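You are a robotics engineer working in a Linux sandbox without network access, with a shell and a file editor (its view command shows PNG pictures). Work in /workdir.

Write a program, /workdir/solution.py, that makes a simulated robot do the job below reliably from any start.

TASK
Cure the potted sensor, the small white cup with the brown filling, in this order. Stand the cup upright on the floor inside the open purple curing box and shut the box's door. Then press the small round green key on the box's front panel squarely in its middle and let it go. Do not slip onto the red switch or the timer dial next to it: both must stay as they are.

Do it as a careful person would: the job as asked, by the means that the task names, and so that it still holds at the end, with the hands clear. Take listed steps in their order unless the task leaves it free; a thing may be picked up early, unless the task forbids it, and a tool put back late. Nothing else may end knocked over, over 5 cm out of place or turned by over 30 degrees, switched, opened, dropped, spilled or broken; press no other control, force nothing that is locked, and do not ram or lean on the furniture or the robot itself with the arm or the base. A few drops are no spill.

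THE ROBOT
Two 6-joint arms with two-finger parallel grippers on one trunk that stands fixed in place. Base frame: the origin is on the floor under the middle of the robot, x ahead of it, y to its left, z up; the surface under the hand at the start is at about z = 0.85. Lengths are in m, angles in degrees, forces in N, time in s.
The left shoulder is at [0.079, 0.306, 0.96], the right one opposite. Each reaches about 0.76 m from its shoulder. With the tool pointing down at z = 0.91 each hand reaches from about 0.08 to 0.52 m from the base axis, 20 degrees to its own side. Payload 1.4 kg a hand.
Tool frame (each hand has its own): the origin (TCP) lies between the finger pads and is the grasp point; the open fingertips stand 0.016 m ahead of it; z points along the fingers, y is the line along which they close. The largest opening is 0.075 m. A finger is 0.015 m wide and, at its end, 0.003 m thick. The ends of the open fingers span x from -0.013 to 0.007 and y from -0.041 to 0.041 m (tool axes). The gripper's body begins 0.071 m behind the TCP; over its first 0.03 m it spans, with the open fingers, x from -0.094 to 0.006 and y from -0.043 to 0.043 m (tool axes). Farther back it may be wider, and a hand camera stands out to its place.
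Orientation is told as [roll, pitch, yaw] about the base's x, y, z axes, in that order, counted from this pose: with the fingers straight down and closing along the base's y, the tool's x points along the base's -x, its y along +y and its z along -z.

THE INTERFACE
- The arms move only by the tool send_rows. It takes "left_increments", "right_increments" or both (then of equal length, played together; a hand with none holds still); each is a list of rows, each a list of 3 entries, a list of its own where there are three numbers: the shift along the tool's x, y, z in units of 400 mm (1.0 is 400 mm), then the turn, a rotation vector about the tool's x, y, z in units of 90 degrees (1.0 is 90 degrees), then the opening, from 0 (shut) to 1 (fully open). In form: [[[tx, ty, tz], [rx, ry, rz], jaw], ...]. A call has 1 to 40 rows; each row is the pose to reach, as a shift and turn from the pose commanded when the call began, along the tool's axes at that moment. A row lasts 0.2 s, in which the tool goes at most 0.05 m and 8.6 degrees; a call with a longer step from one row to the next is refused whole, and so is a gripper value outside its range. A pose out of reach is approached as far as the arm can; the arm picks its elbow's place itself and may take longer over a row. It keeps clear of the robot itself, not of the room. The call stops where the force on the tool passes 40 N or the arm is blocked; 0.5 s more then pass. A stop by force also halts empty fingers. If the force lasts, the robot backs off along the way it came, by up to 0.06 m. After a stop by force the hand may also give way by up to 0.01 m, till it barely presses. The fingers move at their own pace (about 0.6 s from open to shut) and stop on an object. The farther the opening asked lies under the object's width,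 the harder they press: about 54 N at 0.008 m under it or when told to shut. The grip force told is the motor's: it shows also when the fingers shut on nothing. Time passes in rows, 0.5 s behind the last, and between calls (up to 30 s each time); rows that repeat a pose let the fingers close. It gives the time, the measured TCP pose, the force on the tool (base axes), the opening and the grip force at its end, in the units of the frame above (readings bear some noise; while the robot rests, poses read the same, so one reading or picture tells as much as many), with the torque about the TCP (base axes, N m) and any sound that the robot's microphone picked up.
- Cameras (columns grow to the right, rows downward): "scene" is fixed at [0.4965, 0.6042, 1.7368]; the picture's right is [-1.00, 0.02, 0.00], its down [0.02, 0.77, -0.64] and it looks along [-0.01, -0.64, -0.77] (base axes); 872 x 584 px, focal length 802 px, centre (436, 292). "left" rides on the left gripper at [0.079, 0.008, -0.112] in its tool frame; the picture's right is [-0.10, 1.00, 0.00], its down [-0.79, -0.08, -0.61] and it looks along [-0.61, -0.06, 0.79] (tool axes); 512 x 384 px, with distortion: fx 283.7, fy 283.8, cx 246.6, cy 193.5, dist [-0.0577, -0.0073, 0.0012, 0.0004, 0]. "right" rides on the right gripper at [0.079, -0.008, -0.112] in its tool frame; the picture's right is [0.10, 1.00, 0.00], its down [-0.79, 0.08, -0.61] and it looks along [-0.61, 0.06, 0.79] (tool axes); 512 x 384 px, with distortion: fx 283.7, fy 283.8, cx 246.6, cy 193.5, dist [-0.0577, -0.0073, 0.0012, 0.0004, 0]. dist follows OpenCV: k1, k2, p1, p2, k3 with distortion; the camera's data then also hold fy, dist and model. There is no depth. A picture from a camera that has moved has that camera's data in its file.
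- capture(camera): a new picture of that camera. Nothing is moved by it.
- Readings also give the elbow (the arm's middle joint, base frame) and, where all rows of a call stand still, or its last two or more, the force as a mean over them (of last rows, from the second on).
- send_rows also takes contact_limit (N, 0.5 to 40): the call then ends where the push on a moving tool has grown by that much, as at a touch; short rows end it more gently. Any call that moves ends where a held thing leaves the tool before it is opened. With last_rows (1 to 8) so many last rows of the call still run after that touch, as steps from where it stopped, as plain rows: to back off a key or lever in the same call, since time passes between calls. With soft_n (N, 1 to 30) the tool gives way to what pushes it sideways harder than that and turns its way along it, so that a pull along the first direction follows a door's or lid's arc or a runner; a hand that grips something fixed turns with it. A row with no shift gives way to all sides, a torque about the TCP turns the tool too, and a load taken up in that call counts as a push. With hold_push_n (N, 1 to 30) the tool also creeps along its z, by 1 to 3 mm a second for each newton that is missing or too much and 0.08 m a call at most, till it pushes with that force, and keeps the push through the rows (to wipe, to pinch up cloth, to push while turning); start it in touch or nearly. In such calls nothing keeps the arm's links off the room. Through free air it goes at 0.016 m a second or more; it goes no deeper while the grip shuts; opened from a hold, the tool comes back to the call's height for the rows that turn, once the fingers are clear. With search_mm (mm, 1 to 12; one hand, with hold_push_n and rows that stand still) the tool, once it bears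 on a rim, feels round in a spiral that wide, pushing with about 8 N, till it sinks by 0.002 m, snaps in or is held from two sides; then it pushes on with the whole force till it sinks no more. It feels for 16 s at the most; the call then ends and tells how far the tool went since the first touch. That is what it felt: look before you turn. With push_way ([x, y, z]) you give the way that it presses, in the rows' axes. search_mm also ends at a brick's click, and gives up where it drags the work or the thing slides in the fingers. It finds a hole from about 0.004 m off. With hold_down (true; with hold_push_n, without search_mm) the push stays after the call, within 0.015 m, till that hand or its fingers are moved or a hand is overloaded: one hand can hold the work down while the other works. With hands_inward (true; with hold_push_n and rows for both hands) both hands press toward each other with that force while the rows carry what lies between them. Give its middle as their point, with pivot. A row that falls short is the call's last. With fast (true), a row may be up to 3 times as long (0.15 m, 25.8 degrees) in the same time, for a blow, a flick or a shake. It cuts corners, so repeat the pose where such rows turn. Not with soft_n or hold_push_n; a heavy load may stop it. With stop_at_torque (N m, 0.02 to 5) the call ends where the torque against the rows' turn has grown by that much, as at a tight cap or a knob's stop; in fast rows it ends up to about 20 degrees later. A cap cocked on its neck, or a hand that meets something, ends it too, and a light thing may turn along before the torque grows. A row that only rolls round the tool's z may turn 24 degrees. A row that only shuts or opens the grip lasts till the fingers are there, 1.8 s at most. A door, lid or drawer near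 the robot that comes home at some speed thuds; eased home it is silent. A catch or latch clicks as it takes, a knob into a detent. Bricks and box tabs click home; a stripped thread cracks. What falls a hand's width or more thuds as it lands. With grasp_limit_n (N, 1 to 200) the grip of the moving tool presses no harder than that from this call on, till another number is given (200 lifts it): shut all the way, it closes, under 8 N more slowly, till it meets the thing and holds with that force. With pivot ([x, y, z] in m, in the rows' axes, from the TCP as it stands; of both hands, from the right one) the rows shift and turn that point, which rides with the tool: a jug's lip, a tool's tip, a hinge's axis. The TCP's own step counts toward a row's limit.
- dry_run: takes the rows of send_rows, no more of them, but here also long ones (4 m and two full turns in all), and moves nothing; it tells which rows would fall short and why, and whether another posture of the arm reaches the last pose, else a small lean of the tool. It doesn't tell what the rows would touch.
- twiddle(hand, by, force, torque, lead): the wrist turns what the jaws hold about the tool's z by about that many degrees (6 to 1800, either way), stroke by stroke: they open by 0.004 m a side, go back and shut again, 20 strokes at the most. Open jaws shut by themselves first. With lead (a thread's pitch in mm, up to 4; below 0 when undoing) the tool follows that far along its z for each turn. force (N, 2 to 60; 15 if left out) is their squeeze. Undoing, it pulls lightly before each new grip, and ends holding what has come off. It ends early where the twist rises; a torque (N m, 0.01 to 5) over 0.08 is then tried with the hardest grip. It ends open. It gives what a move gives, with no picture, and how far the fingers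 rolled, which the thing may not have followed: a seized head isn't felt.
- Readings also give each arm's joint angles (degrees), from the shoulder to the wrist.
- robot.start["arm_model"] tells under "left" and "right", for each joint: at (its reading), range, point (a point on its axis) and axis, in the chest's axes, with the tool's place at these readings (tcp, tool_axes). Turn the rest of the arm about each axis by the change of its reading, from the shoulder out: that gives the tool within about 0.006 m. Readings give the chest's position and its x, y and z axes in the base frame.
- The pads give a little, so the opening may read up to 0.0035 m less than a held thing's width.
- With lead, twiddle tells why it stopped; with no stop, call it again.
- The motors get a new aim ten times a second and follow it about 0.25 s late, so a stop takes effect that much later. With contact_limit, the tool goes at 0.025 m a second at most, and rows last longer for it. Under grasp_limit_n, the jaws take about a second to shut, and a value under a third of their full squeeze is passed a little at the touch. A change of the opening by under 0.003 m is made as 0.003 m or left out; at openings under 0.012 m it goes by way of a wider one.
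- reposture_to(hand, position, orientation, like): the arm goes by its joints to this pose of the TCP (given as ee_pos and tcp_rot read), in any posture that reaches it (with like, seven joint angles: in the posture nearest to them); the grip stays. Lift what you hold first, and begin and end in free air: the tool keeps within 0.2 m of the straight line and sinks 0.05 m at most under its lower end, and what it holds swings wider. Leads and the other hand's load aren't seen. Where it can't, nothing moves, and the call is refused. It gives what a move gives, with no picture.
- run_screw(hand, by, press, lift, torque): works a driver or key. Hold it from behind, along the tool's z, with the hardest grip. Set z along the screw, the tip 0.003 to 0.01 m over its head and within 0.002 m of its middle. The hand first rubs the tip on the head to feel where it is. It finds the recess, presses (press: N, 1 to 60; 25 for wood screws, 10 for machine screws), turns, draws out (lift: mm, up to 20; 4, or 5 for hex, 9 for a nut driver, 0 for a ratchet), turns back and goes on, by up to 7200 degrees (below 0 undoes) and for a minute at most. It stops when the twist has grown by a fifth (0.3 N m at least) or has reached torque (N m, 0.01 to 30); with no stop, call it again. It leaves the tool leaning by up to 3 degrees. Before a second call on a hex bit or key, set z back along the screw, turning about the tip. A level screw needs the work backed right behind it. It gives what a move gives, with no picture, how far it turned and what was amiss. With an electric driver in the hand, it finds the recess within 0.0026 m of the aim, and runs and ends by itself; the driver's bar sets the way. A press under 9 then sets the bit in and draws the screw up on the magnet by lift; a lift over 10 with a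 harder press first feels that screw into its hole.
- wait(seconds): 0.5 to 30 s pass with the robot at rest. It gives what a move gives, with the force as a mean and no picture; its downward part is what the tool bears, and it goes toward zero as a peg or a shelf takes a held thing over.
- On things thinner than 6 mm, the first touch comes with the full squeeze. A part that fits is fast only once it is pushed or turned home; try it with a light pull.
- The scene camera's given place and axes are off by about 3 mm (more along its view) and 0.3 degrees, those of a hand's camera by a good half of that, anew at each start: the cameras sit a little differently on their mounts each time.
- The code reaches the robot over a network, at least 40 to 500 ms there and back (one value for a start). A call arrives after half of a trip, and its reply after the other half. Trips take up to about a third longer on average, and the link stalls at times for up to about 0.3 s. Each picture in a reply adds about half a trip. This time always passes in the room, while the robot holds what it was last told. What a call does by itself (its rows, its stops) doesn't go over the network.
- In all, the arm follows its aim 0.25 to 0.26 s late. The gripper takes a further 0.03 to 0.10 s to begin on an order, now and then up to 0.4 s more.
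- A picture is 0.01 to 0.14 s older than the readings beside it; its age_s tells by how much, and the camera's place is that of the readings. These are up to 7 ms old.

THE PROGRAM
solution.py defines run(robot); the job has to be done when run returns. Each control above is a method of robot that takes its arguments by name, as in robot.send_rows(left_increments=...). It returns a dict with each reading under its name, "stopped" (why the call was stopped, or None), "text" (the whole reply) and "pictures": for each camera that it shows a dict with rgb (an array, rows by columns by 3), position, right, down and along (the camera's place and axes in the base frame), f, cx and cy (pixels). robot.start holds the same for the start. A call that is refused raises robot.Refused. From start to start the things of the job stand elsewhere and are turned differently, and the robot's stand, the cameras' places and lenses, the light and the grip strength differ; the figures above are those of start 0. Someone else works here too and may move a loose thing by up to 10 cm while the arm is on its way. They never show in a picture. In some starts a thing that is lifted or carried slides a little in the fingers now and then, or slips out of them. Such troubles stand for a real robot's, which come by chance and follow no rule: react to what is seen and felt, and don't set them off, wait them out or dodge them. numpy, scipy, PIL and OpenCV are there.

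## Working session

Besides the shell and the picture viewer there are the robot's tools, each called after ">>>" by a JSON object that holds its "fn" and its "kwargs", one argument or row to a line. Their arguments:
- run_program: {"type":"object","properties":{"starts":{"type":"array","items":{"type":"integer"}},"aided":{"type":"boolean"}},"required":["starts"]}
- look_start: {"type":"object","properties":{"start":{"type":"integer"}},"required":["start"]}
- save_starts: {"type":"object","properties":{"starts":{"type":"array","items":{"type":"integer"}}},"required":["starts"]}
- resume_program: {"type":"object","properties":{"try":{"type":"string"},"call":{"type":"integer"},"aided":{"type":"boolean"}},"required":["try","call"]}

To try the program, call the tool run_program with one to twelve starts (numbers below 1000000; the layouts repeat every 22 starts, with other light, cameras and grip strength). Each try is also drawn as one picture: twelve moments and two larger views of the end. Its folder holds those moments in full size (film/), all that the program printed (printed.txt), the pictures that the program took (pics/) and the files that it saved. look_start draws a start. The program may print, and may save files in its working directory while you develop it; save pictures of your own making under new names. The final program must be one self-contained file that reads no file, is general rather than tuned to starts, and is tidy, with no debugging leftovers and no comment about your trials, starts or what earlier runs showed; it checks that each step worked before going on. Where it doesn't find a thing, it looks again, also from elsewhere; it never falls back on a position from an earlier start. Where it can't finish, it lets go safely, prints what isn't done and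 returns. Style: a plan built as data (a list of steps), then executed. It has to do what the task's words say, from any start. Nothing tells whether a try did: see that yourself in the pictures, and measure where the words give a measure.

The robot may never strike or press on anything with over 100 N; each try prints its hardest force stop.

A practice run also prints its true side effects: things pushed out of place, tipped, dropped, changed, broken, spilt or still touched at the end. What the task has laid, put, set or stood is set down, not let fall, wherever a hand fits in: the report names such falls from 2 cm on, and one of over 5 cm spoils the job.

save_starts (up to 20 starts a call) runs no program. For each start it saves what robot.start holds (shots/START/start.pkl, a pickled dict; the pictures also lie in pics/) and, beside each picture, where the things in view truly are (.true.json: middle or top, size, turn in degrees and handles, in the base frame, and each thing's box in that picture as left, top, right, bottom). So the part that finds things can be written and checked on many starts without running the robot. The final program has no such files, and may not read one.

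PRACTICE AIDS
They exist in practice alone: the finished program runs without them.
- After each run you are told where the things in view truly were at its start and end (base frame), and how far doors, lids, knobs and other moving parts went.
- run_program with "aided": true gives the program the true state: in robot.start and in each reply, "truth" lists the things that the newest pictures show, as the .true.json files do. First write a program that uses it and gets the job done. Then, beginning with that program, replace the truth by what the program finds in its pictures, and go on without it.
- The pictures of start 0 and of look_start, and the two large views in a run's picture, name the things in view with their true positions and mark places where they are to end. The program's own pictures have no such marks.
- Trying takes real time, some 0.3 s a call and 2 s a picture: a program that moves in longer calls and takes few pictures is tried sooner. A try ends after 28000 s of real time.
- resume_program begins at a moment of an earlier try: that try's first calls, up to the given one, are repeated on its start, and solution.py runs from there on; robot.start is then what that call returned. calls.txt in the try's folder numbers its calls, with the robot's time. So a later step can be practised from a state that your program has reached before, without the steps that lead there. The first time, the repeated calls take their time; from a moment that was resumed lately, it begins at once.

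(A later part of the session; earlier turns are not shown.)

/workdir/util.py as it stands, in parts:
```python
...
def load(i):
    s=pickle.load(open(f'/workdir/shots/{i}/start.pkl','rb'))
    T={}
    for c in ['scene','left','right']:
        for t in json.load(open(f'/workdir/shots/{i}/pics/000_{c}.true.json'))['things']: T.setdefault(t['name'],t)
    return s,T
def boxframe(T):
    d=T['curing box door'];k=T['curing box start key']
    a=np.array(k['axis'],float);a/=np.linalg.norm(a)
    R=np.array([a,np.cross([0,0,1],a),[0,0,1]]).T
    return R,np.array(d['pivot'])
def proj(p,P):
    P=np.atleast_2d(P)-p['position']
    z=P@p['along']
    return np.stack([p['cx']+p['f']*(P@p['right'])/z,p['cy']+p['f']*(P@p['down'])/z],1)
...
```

View /workdir/v/a.png

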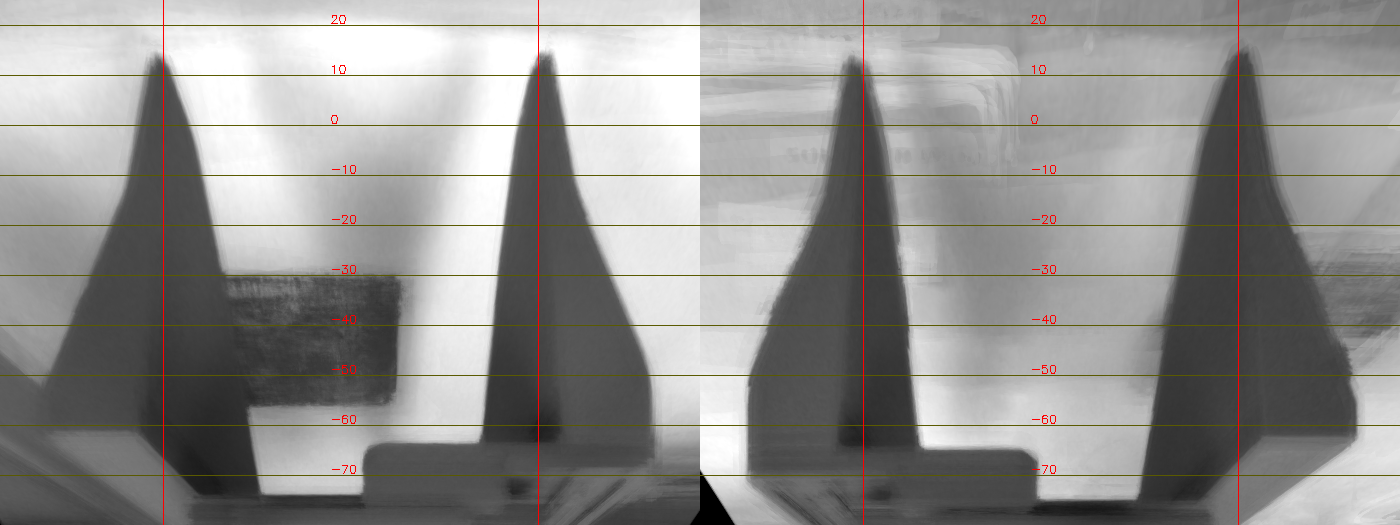

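```bash
cd /workdir; mkdir -p src; cat > src/a_head.py <<'E'
"""Cure the potted sensor: stand the cup in the curing box, shut the door, press the start key.

The scene camera finds the box and the cup. The hand cameras measure where a hand truly is against
the box, and where the cup and the key are against the hand. Lengths are in m, angles in degrees.
"""
from collections import namedtuple
from itertools import product

import cv2
import numpy as np
from scipy.ndimage import map_coordinates
from scipy.optimize import least_squares
from scipy.spatial.transform import Rotation

UP = np.array([0.0, 0.0, 1.0])
BENCH_HEIGHT = 0.85

# The curing box in its own frame: the origin lies on the bench under the door's hinge, x points
# into the box, y to the left and z up. A block is a pair of opposite corners.
SILL, FLOOR = 0.018, 0.035
CASE = [
    ((SILL, -0.25, 0.01), (0.278, 0.0, FLOOR)),        # floor
    ((SILL, -0.25, 0.225), (0.278, 0.0, 0.24)),        # roof
    ((SILL, -0.015, 0.01), (0.278, 0.0, 0.24)),        # left wall
    ((0.263, -0.25, 0.01), (0.278, 0.0, 0.24)),        # back wall
    ((0.0, -0.36, 0.01), (0.278, -0.25, 0.24)),        # control column
]
PANEL = ((-0.0005, -0.356, 0.014), (0.0, -0.254, 0.236))
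LINING = ((0.04, -0.2495, FLOOR), (0.263, -0.0155, 0.225))
CONTROLS = [
    ((-0.024, -0.323, 0.11), (0.0, -0.287, 0.146)),    # timer dial
    ((-0.011, -0.338, 0.047), (0.0, -0.27, 0.077)),    # power switch and start key
]
DOOR_FRAME = [                                         # as it stands when shut
    ((0.0, -0.247, 0.012), (0.015, -0.001, 0.053)),
    ((0.0, -0.247, 0.204), (0.015, -0.001, 0.24)),
    ((0.0, -0.035, 0.012), (0.015, -0.001, 0.24)),
    ((0.0, -0.247, 0.012), (0.015, -0.203, 0.24)),
]
WINDOW = ((0.005, -0.203, 0.053), (0.01, -0.035, 0.204))
HANDLE = ((-0.038, -0.228, 0.064), (0.0, -0.216, 0.176))
BENCH = ((-2.0, -2.0, -1.0), (2.0, 2.0, 0.0))
NEIGHBOURS = [                                         # the rest of the bench is taken to be in use
    ((-0.12, 0.22, 0.0), (0.5, 1.5, 0.26)),
    ((-0.05, -1.5, 0.0), (0.5, -0.62, 0.14)),
]
KEY = np.array([-0.006, -0.327, 0.062])                # the middle of the key's face
DISPLAY = ((-0.001, -0.349, 0.179), (-0.001, -0.261, 0.205))
DOOR_SPOT = np.array([0.0, -0.205, 0.222])             # where the door is pushed

CUP_HEIGHT, CUP_RIM, CUP_BORE, CUP_FOOT, CUP_FILLING = 0.045, 0.0292, 0.0266, 0.0245, 0.024

# The hand in the tool frame.
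FINGERTIP = np.array([0.0025, 0.0, 0.016])
FINGER_EDGE = np.array([(0.0026, 0.014), (0.004, 0.008), (0.0056, 0.0), (0.0074, -0.01),
                        (0.0105, -0.02), (0.0149, -0.03), (0.0227, -0.05), (0.0233, -0.06)])
FINGER_FACE = 0.007                                    # x of the face that the hand camera sees


class Trouble(Exception):
    """A step did not go as planned; it may be tried again."""


# ---------------------------------------------------------------------------------- geometry

def turn(axes, angles):
    return Rotation.from_euler(axes, angles, degrees=True).as_matrix()


def spin(vector):
    return Rotation.from_rotvec(vector, degrees=True).as_matrix()


def spin_of(matrix):
    return Rotation.from_matrix(matrix).as_rotvec(degrees=True)


def unit(v):
    return v / np.linalg.norm(v, axis=-1, keepdims=True)


def bearing(v):
    return np.degrees(np.arctan2(v[1], v[0]))


def level(yaw):
    return turn("z", yaw)[:, 0]


TOOL_DOWN = np.diag([-1.0, 1.0, -1.0])


def aim(yaw, dip, roll=0.0):
    """Tool axes for fingers that point toward `yaw` and `dip` below the horizontal."""
    return turn("ZY", [yaw, dip - 90]) @ TOOL_DOWN @ turn("z", roll)


class Pose(namedtuple("Pose", "p R")):
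    def outer(self, points):
        return np.asarray(points) @ self.R.T + self.p

    def inner(self, points):
        return (np.asarray(points) - self.p) @ self.R

    def shifted(self, shift):
        return Pose(self.p + shift, self.R)

    def times(self, other):
        return Pose(self.outer(other.p), self.R @ other.R)

    def inverse(self):
        return Pose(-self.p @ self.R, self.R.T)

    def towards(self, goal, step, swing):
        """Poses on the straight way to `goal`, at most `step` and `swing` apart."""
        shift, twist = goal.p - self.p, spin_of(self.R.T @ goal.R)
        count = int(max(np.linalg.norm(shift) / step, np.linalg.norm(twist) / swing)) + 1
        return [Pose(self.p + shift * t, self.R @ spin(twist * t))
                for t in np.arange(1, count + 1) / count]


def corners(block):
    return np.array(list(product(*zip(*block))))


def block_distance(points, blocks):
    """Signed distance from each point to the nearest block."""
    low, high = np.moveaxis(np.asarray(blocks), 1, 0)
    gap = np.maximum(low - points[..., None, :], points[..., None, :] - high)
    return (np.linalg.norm(np.maximum(gap, 0), axis=-1) + np.minimum(gap.max(-1), 0)).min(-1)


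def block_hits(origin, rays, blocks):
    """For each ray and block, the multiple of the ray at which it enters (inf for a miss)."""
    ends = (np.asarray(blocks)[None] - origin) / (rays[:, None, None, :] + 1e-12)
    enter, leave = ends.min(2).max(2), ends.max(2).min(2)
    return np.where((enter < leave) & (enter > 0), enter, np.inf)


def block_edges(blocks, spacing=0.006):
    """Points along the longer edges of blocks, and the edges' directions."""
    points, ways = [], []
    for (low, high), axis, side, end in product(np.asarray(blocks), range(3), (0, 1), (0, 1)):
        count = int((high - low)[axis] / spacing)
        if count >= 3:
            share = np.zeros((count, 3))
            share[:, axis] = (np.arange(count) + 0.5) / count
            share[:, (axis + 1) % 3], share[:, (axis + 2) % 3] = side, end
            points.append(low + share * (high - low))
            ways.append(np.tile(np.eye(3)[axis], (count, 1)))
    return np.vstack(points), np.vstack(ways)


class Box(namedtuple("Box", "pose door")):
    """The curing box: its frame and how far its door is open."""

    @property
    def yaw(self):
        return bearing(self.pose.R[:, 0])

    @property
    def door_pose(self):
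        return Pose(self.pose.p, self.pose.R @ turn("z", -self.door))

    def first_hit(self, origin, rays):
        """Where each ray meets the box, and whether it is purple there (0.5: partly)."""
        groups = ((self.pose, CASE + [PANEL, LINING]), (self.door_pose, DOOR_FRAME + [WINDOW]))
        hits = np.hstack([block_hits(pose.inner(origin), rays @ pose.R, blocks)
                          for pose, blocks in groups])
        purple = np.array([1.0] * len(CASE) + [0.0, 0.5] + [1.0] * len(DOOR_FRAME) + [0.0])
        depth = hits.min(1)
        return depth, np.where(np.isfinite(depth), purple[hits.argmin(1)], 0.0)


def cup_ring(cup, radius, depth, angles):
    """Points round a cup, whose pose has its origin in the middle of the rim and z up its axis."""
    angles = np.radians(angles)
    return cup.outer(np.stack([radius * np.cos(angles), radius * np.sin(angles),
                               np.full(len(angles), -depth)], 1))


def cup_hull(cup):
    angles = np.arange(0, 360, 30)
    return np.vstack([cup_ring(cup, CUP_RIM, 0.0, angles), cup_ring(cup, CUP_FOOT, CUP_HEIGHT, angles)])


def lean(cup):
    return np.degrees(np.arccos(np.clip(cup.R[2, 2], -1, 1)))


E
cat > src/b_vision.py <<'E'
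# ------------------------------------------------------------------------------------ vision

class View:
    """A picture, with its camera's pose and the colour maps that things are found in."""

    def __init__(self, picture):
        axes = np.column_stack([picture[name] for name in ("right", "down", "along")])
        self.camera = Pose(np.array(picture["position"], float), Rotation.from_matrix(axes).as_matrix())
        self.lens = np.array([[picture["f"], 0, picture["cx"]],
                              [0, picture.get("fy", picture["f"]), picture["cy"]], [0, 0, 1.0]])
        self.distortion = np.array(picture.get("dist", np.zeros(5)), float)
        rgb = cv2.GaussianBlur(picture["rgb"].astype(np.float32), (0, 0), 0.8)
        red, green, blue = np.moveaxis(rgb / (rgb.mean(2, keepdims=True) + 12), 2, 0)
        self.light = np.log(rgb.mean(2) + 12)
        self.purple = np.clip(np.minimum(0.2 * red + 0.8 * blue - green + 0.03,
                                         0.14 + 2 * (red - green)) / 0.18, 0, 1)
        self.green = green - np.maximum(red, blue)
        self.brown = np.minimum(red - green, green - blue)
        self.hidden = np.zeros(self.light.shape, np.uint8)

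    def project(self, points):
        x, y, z = np.moveaxis(self.camera.inner(points), -1, 0)
        u, v = x / np.maximum(z, 1e-3), y / np.maximum(z, 1e-3)
        k1, k2, p1, p2, k3 = self.distortion
        r = np.minimum(u * u + v * v, 2.0)
        k = 1 + r * (k1 + r * (k2 + r * k3))
        bent = np.stack([u * k + 2 * p1 * u * v + p2 * (r + 2 * u * u),
                         v * k + 2 * p2 * u * v + p1 * (r + 2 * v * v)], -1)
        return bent * np.diag(self.lens)[:2] + self.lens[:2, 2]

    def rays(self, pixels):
        flat = cv2.undistortPoints(np.array(pixels, float).reshape(-1, 1, 2), self.lens, self.distortion)
        return np.column_stack([flat[:, 0], np.ones(len(flat))]) @ self.camera.R.T

    def on_plane(self, pixels, point, normal=UP):
        rays = self.rays(pixels)
        return self.camera.p + rays * ((point - self.camera.p) @ normal / (rays @ normal))[:, None]

    def hide(self, points, margin=6):
        """Mark the part of the picture that a convex thing covers."""
        hull = cv2.convexHull(np.clip(self.project(points), -3000, 3000).astype(np.int32))
        cv2.fillConvexPoly(self.hidden, hull, 1)
        cv2.polylines(self.hidden, [hull], True, 1, 2 * margin)

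    def shows(self, pixels):
        return sample(self.hidden, pixels, order=0, mode="constant", cval=1) == 0


def sample(image, pixels, order=1, mode="nearest", cval=0):
    return map_coordinates(image, [pixels[..., 1], pixels[..., 0]], order=order, mode=mode, cval=cval)


def blobs(mask, least):
    """The middles and areas of the connected parts of a mask, the largest first."""
    _, _, stats, middles = cv2.connectedComponentsWithStats(mask.astype(np.uint8))
    areas = stats[1:, cv2.CC_STAT_AREA]
    return [(middles[1 + i], areas[i]) for i in np.argsort(-areas) if areas[i] >= least]


Fit = namedtuple("Fit", "found count share doubt")
EITHER = 2


class Outline:
    """The edges of a thing, to be fitted to a picture.

    A subclass gives `thing(x)` for the unknowns x, `edges(thing, eye)` as points and directions, and
    `contrast(thing, eye)`: for each point +1 if the map rises toward direction x line of sight, -1
    if it falls, EITHER if that is open, and 0 if no edge shows there.
    """
    faintest = 0.1

    def trace(self, view, x):
        thing, eye = self.thing(x), view.camera.p
        points, ways = self.edges(thing, eye)
        pixels, contrast = view.project(points), self.contrast(thing, eye)
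        seen = np.flatnonzero((contrast != 0) & view.shows(pixels))
        along = unit(view.project(points[seen] + 1e-3 * ways[seen]) - pixels[seen])
        return seen, pixels[seen], along, along[:, ::-1] * [1, -1], contrast[seen]

    @staticmethod
    def rise(slope, contrast):
        return np.where(contrast == EITHER, np.abs(slope), slope * contrast)

    def align(self, view, image, pixels, across, contrast, span, twists, scales):
        """The shift, twist and scale of the outline that lay it best on the picture's edges."""
        soft = cv2.GaussianBlur(image, (0, 0), 1.0 + span / 40)
        down, right = (np.pad(slope * (view.hidden == 0), 1) for slope in np.gradient(soft))
        steps = np.arange(-span, span + 1, 1 + span // 15)
        shifts = np.array(list(product(steps, steps)))
        middle, best = pixels.mean(0), (-np.inf, pixels)
        for twist, scale in product(twists, scales):
            moved = middle + scale * (pixels - middle) @ turn("z", twist)[:2, :2] + shifts[:, None]
            u, v = np.moveaxis(np.clip(np.rint(moved).astype(int) + 1, 0, np.array(down.shape[::-1]) - 1), -1, 0)
            slope = right[v, u] * across[:, 0] + down[v, u] * across[:, 1]
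            score = np.tanh(self.rise(slope, contrast) * 3 / self.faintest / 2).sum(1)
            if score.max() > best[0]:
                best = score.max(), moved[score.argmax()]
        return best[1]

    def match(self, view, image, pixels, along, across, contrast, reach):
        """The edge within `reach` pixels across each point, and whether there is one."""
        steps = np.arange(-reach - 1, reach + 1.1, 0.5)
        grid = (pixels[:, None, None] + steps[:, None, None] * across[:, None, None]
                + np.linspace(-2, 2, 5)[:, None] * along[:, None, None])
        profile = sample(image, grid).mean(2)
        slope, steps = self.rise(profile[:, 4:] - profile[:, :-4], contrast[:, None]), steps[2:-2]
        peak = (slope * (1 - 0.4 * np.abs(steps) / reach)).argmax(1)
        near = np.abs(steps - steps[peak][:, None]) <= 2
        top = (slope * near).max(1)
        weight = np.maximum(slope - 0.6 * top[:, None], 0) * near + 1e-9
        found = pixels + across * ((weight * steps).sum(1) / weight.sum(1))[:, None]
        return found, (top > self.faintest) & view.shows(found)

    def fit(self, view, image, spread, reaches, search=None):
        """Fit the unknowns, which are expected within `spread` of zero."""
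        spread, x = np.array(spread, float), np.zeros(len(spread))
        for reach in ([0] if search else []) + list(reaches):
            seen, pixels, along, across, contrast = self.trace(view, x)
            if len(seen) < 12:
                return Fit(self.thing(x), 0, 0.0, spread)
            if reach:
                found, good = self.match(view, image, pixels, along, across, contrast, reach)
            else:
                found = self.align(view, image, pixels, across, contrast, *search)
                good = np.ones(len(seen), bool)

            def misses(y):
                points = self.edges(self.thing(y * spread), view.camera.p)[0][seen[good]]
                return ((view.project(points) - found[good]) * across[good]).sum(1)

            scale = max(0.6, reach / 4) if reach else 3.0
            result = least_squares(lambda y: np.r_[misses(y) / scale, y], x / spread, loss="cauchy",
                                   diff_step=None, ftol=1e-4, max_nfev=15)
            x = result.x * spread
        count = int((np.abs(misses(result.x)) < 1.2).sum())
        doubt = spread * np.sqrt(np.diag(np.linalg.inv(result.jac.T @ result.jac + np.eye(len(x)) * 1e-3)))
        return Fit(self.thing(x), count, count / len(seen), doubt)


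class BoxOutline(Outline):
    """The borders of the box's purple parts. Unknown: shift, turn about `pivot`, door angle."""
    faintest = 0.15
    case, frame = block_edges(CASE + [PANEL]), block_edges(DOOR_FRAME)

    def __init__(self, box, pivot):
        self.box, self.pivot = box, pivot

    def thing(self, x):
        twist = spin(x[3:6])
        return Box(Pose(self.pivot + twist @ (self.box.pose.p - self.pivot) + x[:3], twist @ self.box.pose.R),
                   self.box.door + x[6])

    def edges(self, box, eye):
        parts = ((box.pose, self.case), (box.door_pose, self.frame))
        return (np.vstack([pose.outer(points) for pose, (points, _) in parts]),
                np.vstack([ways @ pose.R.T for pose, (_, ways) in parts]))

    def contrast(self, box, eye):
        points, ways = self.edges(box, eye)
        aside = 0.0012 * unit(np.cross(ways, points - eye))
        (depth, purple), (other_depth, other) = (box.first_hit(eye, points - eye + s * aside) for s in (1, -1))
        in_front = np.minimum(depth, other_depth) > 0.96
        return np.trunc(purple - other) * in_front


class CupOutline(Outline):
    """The rim, sides and foot of the cup. Unknown: shift and tilt."""
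    faintest = 0.035
    angles, shares = np.arange(5.0, 360, 10), np.linspace(0.1, 0.9, 9)

    def __init__(self, cup):
        self.cup = cup

    def thing(self, x):
        return Pose(self.cup.p + x[:3], self.cup.R @ spin([x[3], x[4], 0]))

    def edges(self, cup, eye):
        spot = cup.inner(eye)
        facing, points, ways = bearing(spot), [], []
        for radius, depth in ((CUP_RIM, 0.0), (CUP_BORE, 0.0), (CUP_FOOT, CUP_HEIGHT)):
            points.append(cup_ring(cup, radius, depth, facing + self.angles))
            ways.append(cup_ring(cup, 1.0, 0.0, facing + self.angles + 90) - cup.p)
        graze = self.graze(spot)
        for angle in (facing + graze, facing - graze):
            top, foot = cup_ring(cup, CUP_RIM, 0.0, [angle]), cup_ring(cup, CUP_FOOT, CUP_HEIGHT, [angle])
            points.append(top + self.shares[:, None] * (foot - top))
            ways.append(np.tile(unit(foot - top), (len(self.shares), 1)))
        return np.vstack(points), np.vstack(ways)

    @staticmethod
    def graze(spot):
        """How far round the cup its wall can be seen from a spot in its frame."""
        radius = CUP_RIM + (CUP_RIM - CUP_FOOT) * spot[2] / CUP_HEIGHT
        return np.degrees(np.arccos(np.clip(radius / np.hypot(*spot[:2]), -1, 1)))

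    def contrast(self, cup, eye):
        spot = cup.inner(eye)
        slope = np.degrees(np.arctan2(spot[2], np.hypot(*spot[:2])))
        near = np.minimum(self.angles, 360 - self.angles) < self.graze(spot)
        if slope > 4:
            rim, bore = np.where(near, -1 * (slope > 20), -1), np.ones(len(near))
        else:
            rim, bore = EITHER * (near if slope < 0.5 else ~near), np.zeros(len(near))
        return np.r_[rim, bore, EITHER * near, np.full(2 * len(self.shares), EITHER * (slope < 75))]


class FingerOutline(Outline):
    """The wedge of the shut fingers in their own camera. Unknown: shift in the tool frame."""
    faintest = 0.12
    heights = np.linspace(0.013, -0.058, 40)

    def __init__(self, tool):
        self.tool = tool
        width = np.interp(-self.heights, -FINGER_EDGE[:, 1], FINGER_EDGE[:, 0])
        sides = [np.column_stack([np.full(len(width), FINGER_FACE), s * width, self.heights]) for s in (1, -1)]
        self.points = np.vstack(sides + [[FINGER_FACE, y, 0.015] for y in (-0.001, 0.0, 0.001)])
        self.ways = unit(np.vstack([np.gradient(sides[0], axis=0), -np.gradient(sides[1], axis=0)]
                                   + [[0, 1, 0]] * 3))

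    def thing(self, x):
        return x

    def edges(self, shift, eye):
        return self.tool.outer(self.points + shift), self.ways @ self.tool.R.T

    def contrast(self, shift, eye):
        return -np.ones(len(self.points))


def picture_grid(view, step):
    rows, columns = view.light.shape
    return np.array(list(product(range(step // 2, columns, step), range(step // 2, rows, step))), float)


def door_angle(view, box):
    """The angle at which the door covers the most purple and the least else."""
    grid = picture_grid(view, 4)
    sweep = view.project(box.pose.outer(corners(((-0.25, -0.25, 0.0), (0.03, 0.09, 0.24)))))
    grid = grid[np.all((grid > sweep.min(0)) & (grid < sweep.max(0)), 1)]
    rays, vote = view.rays(grid), sample(view.purple, grid) - 0.3
    angles = np.arange(0.0, 112, 4)
    return max(angles, key=lambda angle: Box(box.pose, angle).first_hit(view.camera.p, rays)[1] @ vote)


def refit_box(view, box, spread, search=None):
    outline = BoxOutline(box, box.pose.outer([0.1, -0.18, 0.12]))
    return outline.fit(view, view.purple, spread, (10, 6, 4, 3, 2), search)


def find_box(view):
    """The box in a picture that shows most of it, or None."""
    grid = picture_grid(view, 12)
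    rays, purple = view.rays(grid), sample(view.purple, grid, order=0) > 0.5
    if purple.sum() < 30:
        return None
    height = (BENCH_HEIGHT + 0.15) * UP
    middle = view.on_plane(np.median(grid[purple], 0), height)[0]
    guesses = []
    for yaw in bearing(middle) + np.arange(-80, 81, 10):
        pose = Pose(middle - turn("z", yaw) @ [0.1, -0.16, 0.15], turn("z", yaw))
        for _ in range(3):
            drawn = Box(pose, 90.0).first_hit(view.camera.p, rays)[1] > 0
            if drawn.any():
                pose = pose.shifted(middle - view.on_plane(np.median(grid[drawn], 0), height)[0])
        guesses.append(((drawn & purple).sum() / (drawn | purple).sum(), Box(pose, 90.0)))
    guesses.sort(key=lambda guess: -guess[0])
    fits = [refit_box(view, box, [0.05, 0.05, 0.002, 0.05, 0.05, 15, 5], (30, [0], [1])) for _, box in guesses[:4]]
    box = max(fits, key=lambda fit: fit.count).found
    box = Box(Pose(box.pose.p * [1, 1, 0] + BENCH_HEIGHT * UP, turn("z", box.yaw)), door_angle(view, box))
    fit = refit_box(view, box, [0.02, 0.02, 0.001, 0.01, 0.01, 5, 5])
    if fit.count < 150 or fit.share < 0.4:
        return None
    return Box(Pose(fit.found.pose.p, turn("z", fit.found.yaw)), fit.found.door)


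def fit_cup(view, cup, slack, tilt):
    """The cup within about `slack` of where it is expected, and `tilt` of that attitude."""
    distance = np.linalg.norm(cup.p - view.camera.p)
    span, stretch = int(view.lens[0, 0] * slack / distance) + 2, slack / distance
    scales = 1 + np.linspace(-stretch, stretch, 2 * int(stretch / 0.03) + 1) * (stretch > 0.03)
    twists = np.arange(-1, 2) * tilt if tilt > 1 else [0]
    return CupOutline(cup).fit(view, view.light, [slack] * 3 + [tilt] * 2, (3, 2, 2, 1.5), (span, twists, scales))


def filling_share(view, cup):
    """How much of the filling that should show from here is brown."""
    spots = np.vstack([cup_ring(cup, radius, CUP_HEIGHT - CUP_FILLING, np.arange(0, 360, 15))
                       for radius in (0.008, 0.015, 0.021)])
    pixels = view.project(spots)
    in_sight = np.linalg.norm(view.on_plane(pixels, cup.p, cup.R[:, 2]) - cup.p, axis=1) < CUP_BORE - 0.002
    return (sample(view.brown, pixels[in_sight]) > 0.15).mean() if in_sight.any() else 0.0


def spot_cups(view, base, wanted):
    """Rough poses of cups that would show brown filling as this picture does, on a surface at `base`."""
    cups = []
    for pixel, area in blobs((view.brown > 0.17) & (view.hidden == 0), 8)[:40]:
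        spot = view.on_plane(pixel, (base + CUP_FILLING) * UP)[0]
        sight = spot - view.camera.p
        size = area * (view.camera.inner(spot)[2] / view.lens[0, 0]) ** 2
        if sight[2] < 0 and 4e-5 < size < 2.6e-3:
            masked = min((CUP_HEIGHT - CUP_FILLING) / -sight[2] * np.hypot(*sight[:2]), 2 * CUP_BORE)
            spot = spot - level(bearing(sight)) * masked / 2 + (CUP_HEIGHT - CUP_FILLING) * UP
            if wanted(spot):
                cups.append(Pose(spot, np.eye(3)))
    return cups


def find_cup(view, base, wanted, slack, tilt):
    """The white cup with the brown filling, seen from above, or None."""
    fits = [fit_cup(view, cup, slack, tilt) for cup in spot_cups(view, base, wanted)]
    fits = [fit for fit in fits if fit.share > 0.55 and fit.count > 55 and filling_share(view, fit.found) > 0.4]
    return max(fits, key=lambda fit: fit.count).found if fits else None


def find_key(view, box):
    """The middle of the green key's face, or None."""
    expected = box.pose.outer(KEY)
    for pixel, area in blobs(view.green > 0.12, 40):
        spot = view.on_plane(pixel, box.pose.outer(KEY * [0.5, 1, 1]), box.pose.R[:, 0])[0]
        spot = spot + box.pose.R[:, 0] * KEY[0] / 2
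        if np.linalg.norm(spot - expected) < 0.008:
            return spot
    return None


def read_display(view, box):
    """Which spots of the display are lit; NaN where it can't be seen."""
    (x, right, low), (_, left, high) = DISPLAY
    spots = [(x, y, z) for z in np.linspace(low, high, 8) for y in np.linspace(left, right, 24)]
    pixels = view.project(box.pose.outer(spots))
    lit = cv2.GaussianBlur((view.green > 0.15).astype(np.float32), (0, 0), 1.5)
    return np.where(view.shows(pixels), sample(lit, pixels), np.nan)


E
cat src/a_head.py src/b_vision.py > vis.py; cat > t_scene.py <<'E'
import sys,time
from util import load,boxframe,crop,save
from vis import *
np.set_printoptions(precision=1,suppress=True)
for i in range(int(sys.argv[1]),int(sys.argv[2])):
    s,T=load(i);R,o=boxframe(T);t=time.time()
    v=View(s['pictures']['scene']);b=find_box(v)
    if b is None: print(i,'no box');continue
    f=refit_box(v,b,[0.02,0.02,0.001,0.01,0.01,5,5]);t1=time.time()-t
    true=Pose(o,R);c=np.array([0.05,-0.15,0])
    want=lambda p:-0.45<b.pose.inner(p)[0]<0.3 and abs(b.pose.inner(p)[1]+0.2)<0.7
    cs=spot_cups(v,0.85,want);fs=[fit_cup(v,x,0.008,0.3) for x in cs]
    cup=find_cup(v,0.85,want,0.008,0.3);tc=np.array(T['potted sensor cup']['centre'])*[1,1,0]+[0,0,0.895]
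    print(i,(b.pose.outer(c)-true.outer(c))*1e3,'%.1f %.1f'%(b.yaw-bearing(R[:,0]),b.door),f.count,'%.2f'%f.share,'cup',None if cup is None else (b.pose.inner(cup.p)-true.inner(tc))*1e3,[(x.count,round(x.share,2),round(float(filling_share(v,x.found)),1)) for x in fs if x.count>35],'%.1f %.1f'%(t1,time.time()-t-t1))
E
python3 t_scene.py 0 20 > /tmp/a.txt & python3 t_scene.py 20 40 > /tmp/b.txt; wait; cat /tmp/a.txt /tmp/b.txt
```

```text
0 [-4.2 -7.  -0.9] -0.1 89.7 622 0.90 cup [  3.5 -35.5 -28.9] [(60, 0.57, 1.0)] 2.5 3.0
1 [6.3 6.  0.3] -0.1 89.6 663 0.79 cup None [(42, 0.4, 0.3), (48, 0.45, 0.1)] 2.0 0.6
2 [ 2.1 -5.4 -3.5] -0.1 89.8 542 0.67 cup [  42.5 -110.3 -128.4] [(38, 0.37, 0.2), (43, 0.41, 0.9), (67, 0.63, 1.0), (36, 0.35, 0.8)] 2.4 1.3
3 [ 4.2  4.6 -3. ] 0.1 89.8 441 0.56 cup None [(45, 0.43, 0.9), (37, 0.35, 0.2), (54, 0.51, 0.3)] 2.8 0.4
4 [ 4.6  0.3 -1.9] 0.2 89.8 539 0.68 cup [ 34.7 -66.5 -69.2] [(56, 0.54, 0.7), (49, 0.47, 0.5), (59, 0.56, 0.9), (45, 0.43, 0.1)] 2.6 0.6
5 [-8.7 -5.4 -1.9] -0.6 89.3 682 0.81 cup [ 16.9   8.9 -18.1] [(43, 0.41, 0.9), (59, 0.56, 0.9), (44, 0.42, 0.6), (44, 0.42, 0.2), (38, 0.36, 1.0)] 2.3 2.0
6 [ 2.9 13.4 -8.4] -0.1 90.1 676 0.81 cup None [(57, 0.54, 1.0)] 2.1 0.1
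7 [-1.2  1.6 12.4] -0.4 89.7 720 0.83 cup [  7.4  26.1 -21.7] [(60, 0.57, 1.0)] 2.1 0.1
8 [-4.7 -3.1  7.9] -0.2 90.1 484 0.61 cup None [(51, 0.49, 0.6), (56, 0.53, 0.8), (55, 0.52, 0.2), (56, 0.53, 0.2)] 2.3 0.7
9 [  6.1 -11.  -11.1] 0.2 90.1 664 0.88 cup None [(41, 0.39, 0.4), (55, 0.52, 1.0), (47, 0.44, 0.3), (55, 0.52, 0.6), (42, 0.4, 0.1), (57, 0.54, 0.0)] 2.5 1.7
10 [ 0.4 -0.8  1.3] 0.1 89.8 567 0.71 cup [  4.  -24.6 -14.3] [(43, 0.41, 1.0), (44, 0.42, 1.0), (46, 0.44, 0.9), (62, 0.58, 1.0), (46, 0.44, 0.2), (48, 0.46, 0.1), (44, 0.42, 0.9)] 2.3 1.8
11 [3.9 1.4 3.4] 0.1 89.5 731 0.84 cup [ 7.4  5.8 -7.5] [(70, 0.67, 0.9)] 2.4 0.3
12 [ 4.3 -1.   0.1] -0.1 90.1 524 0.66 cup [  53.1 -127.8 -110.2] [(38, 0.36, 0.3), (70, 0.66, 1.0), (51, 0.47, 1.0)] 2.6 0.9
13 [4.7 1.9 5.6] -0.5 90.8 708 0.82 cup [ 14.   37.  -40.1] [(37, 0.35, 1.0), (69, 0.65, 1.0), (56, 0.53, 0.7), (44, 0.42, 0.3), (51, 0.48, 0.0), (45, 0.42, 1.0), (39, 0.37, 0.7), (56, 0.53, 0.5), (41, 0.39, 0.9)] 2.4 1.8
14 [-10.7   8.    4. ] -0.3 90.0 545 0.76 cup None [(47, 0.57, 1.0), (40, 0.38, 0.7), (55, 0.52, 0.8), (36, 0.35, 0.9), (36, 0.35, 0.5), (41, 0.39, 0.8)] 2.3 3.1
15 [ 4.3 -4.6 -1.8] 0.0 89.7 459 0.59 cup [ 39.1 -78.5 -61.8] [(42, 0.4, 0.1), (60, 0.57, 0.8), (45, 0.54, 0.1)] 2.5 0.6
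16 [-5.8  6.4 -0.8] -0.0 89.8 703 0.86 cup [  2.3  28.2 -53.1] [(61, 0.59, 0.9), (53, 0.5, 0.6), (40, 0.37, 1.0), (46, 0.43, 1.0), (52, 0.49, 0.9), (56, 0.53, 0.9), (39, 0.37, 0.0), (51, 0.48, 0.5), (48, 0.45, 0.9), (50, 0.47, 0.9), (40, 0.38, 0.9), (37, 0.35, 1.0), (42, 0.4, 0.9), (38, 0.36, 1.0), (37, 0.35, 0.5)] 2.3 2.4
17 [-2.   0.1  0.4] -0.1 89.4 557 0.72 cup None [(57, 0.54, 0.9)] 2.2 0.2
18 [-1.  -6.5 -9.9] 0.1 89.8 533 0.92 cup None [(56, 0.53, 1.0), (36, 0.34, 0.5)] 2.3 0.6
19 [ 0.6 -3.3 -4.1] -0.0 89.7 547 0.69 cup None [(43, 0.41, 0.2), (54, 0.51, 1.0), (43, 0.41, 0.9), (36, 0.35, 0.1), (37, 0.35, 0.9), (44, 0.42, 0.5), (37, 0.35, 0.7), (38, 0.36, 0.9), (60, 0.57, 0.0), (37, 0.35, 0.9)] 2.3 2.2
20 [4.3 3.  1.1] -0.4 89.9 788 0.89 cup [  4.   11.1 -12.3] [(60, 0.57, 1.0), (46, 0.43, 0.0), (44, 0.41, 0.0), (44, 0.41, 0.0)] 2.3 0.5
21 [-1.1  1.5 -0.3] -0.3 90.0 447 0.58 cup None [(57, 0.54, 0.8)] 2.6 0.6
22 [-7.   3.8  1.8] 0.1 90.1 697 0.79 cup None [(48, 0.45, 1.0), (42, 0.4, 0.7), (55, 0.51, 1.0), (54, 0.5, 0.0), (42, 0.4, 0.3), (60, 0.57, 0.4), (57, 0.54, 0.4)] 2.5 1.2
23 [ 5.2 -3.6 -2.5] -0.3 89.8 619 0.76 cup [  43.3 -121.  -146.2] [(47, 0.46, 0.4), (73, 0.69, 1.0), (51, 0.49, 0.1), (43, 0.41, 0.1), (49, 0.47, 0.1), (44, 0.42, 0.5)] 2.4 1.0
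24 [ 2.4 -5.3 -0.7] -0.2 89.9 579 0.72 cup [ -0.9 -11.2  -0.5] [(36, 0.35, 1.0), (42, 0.4, 0.9), (44, 0.42, 0.2), (51, 0.48, 0.8), (61, 0.58, 1.0), (38, 0.36, 0.9)] 2.7 2.0
25 [ 3.  -1.2 -0.6] -0.3 89.4 554 0.72 cup None [(57, 0.54, 0.8), (44, 0.42, 0.0)] 2.3 0.4
26 [ 3.1  1.3 -5.4] -0.7 90.3 586 0.70 cup None [(39, 0.37, 1.0)] 2.4 0.1
27 [-0.3  3.6 -0.8] -0.2 90.1 627 0.75 cup [ 9.7  4.2 -8.9] [(37, 0.35, 0.7), (61, 0.58, 1.0)] 2.4 0.4
28 [8.2 1.4 3.4] -0.0 89.8 596 0.75 cup [ 32.5 -69.3 -66.4] [(60, 0.57, 1.0), (47, 0.45, 0.1), (36, 0.35, 0.1), (39, 0.38, 0.0), (45, 0.43, 0.2), (55, 0.52, 0.2)] 2.3 0.7
29 [-2.4  5.1  1.5] -0.2 90.4 617 0.74 cup None [(44, 0.42, 1.0)] 2.5 0.4
30 [ 3.4 -2.8 -5.8] -0.6 89.5 672 0.83 cup [5.8 3.4 1.5] [(46, 0.43, 1.0), (63, 0.59, 0.9), (38, 0.37, 0.6), (41, 0.39, 0.4)] 2.3 1.9
31 [-1.2 -5.6 -6.2] -0.1 89.9 567 0.71 cup [  74.7  -80.7 -100.6] [(47, 0.44, 0.2), (69, 0.65, 1.0), (36, 0.34, 0.9), (43, 0.41, 0.7)] 2.5 1.7
32 [-2.1  9.   0.2] -0.4 89.3 596 0.71 cup None [(40, 0.38, 0.3), (45, 0.42, 0.5), (41, 0.39, 0.5), (68, 0.64, 0.0), (37, 0.35, 0.4)] 2.1 0.6
33 [ 4.8  2.9 -4.2] -0.8 89.5 665 0.82 cup [ 6.5 -1.6  0.8] [(73, 0.7, 0.9)] 2.3 0.1
34 [ 3.6 -4.8 -4.7] -0.2 89.5 571 0.79 cup None [(58, 0.55, 1.0)] 2.5 0.1
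35 [ 8.3 -7.4 -8.3] -0.3 89.7 551 0.69 cup None [(66, 0.63, 0.2), (44, 0.42, 0.7), (38, 0.37, 0.8), (55, 0.52, 1.0), (53, 0.52, 0.4), (39, 0.37, 0.0), (46, 0.43, 0.8), (38, 0.36, 0.8), (41, 0.39, 0.6), (39, 0.37, 0.6), (39, 0.38, 0.9)] 2.4 3.8
36 [-5.6 -4.7 -0.4] 0.2 90.4 482 0.60 cup None [(37, 0.36, 1.0), (43, 0.41, 0.2), (46, 0.43, 0.5), (42, 0.4, 0.8), (41, 0.39, 0.8), (40, 0.39, 0.2)] 2.4 2.6
37 [  5.8  -2.3 -11. ] 0.3 90.0 533 0.66 cup None [(41, 0.39, 0.2), (47, 0.45, 0.3), (55, 0.52, 1.0), (43, 0.41, 0.9)] 2.5 3.0
38 [ 5.8 -0.4 -2.6] 0.1 89.8 490 0.62 cup [ 10.  -27.8 -21.2] [(38, 0.37, 0.2), (68, 0.64, 1.0), (44, 0.42, 0.1), (36, 0.35, 0.1)] 2.4 0.6
39 [ 3.1 -4.4  6. ] -0.3 89.8 548 0.71 cup None [(56, 0.53, 0.9), (47, 0.46, 0.5)] 2.3 0.3
```

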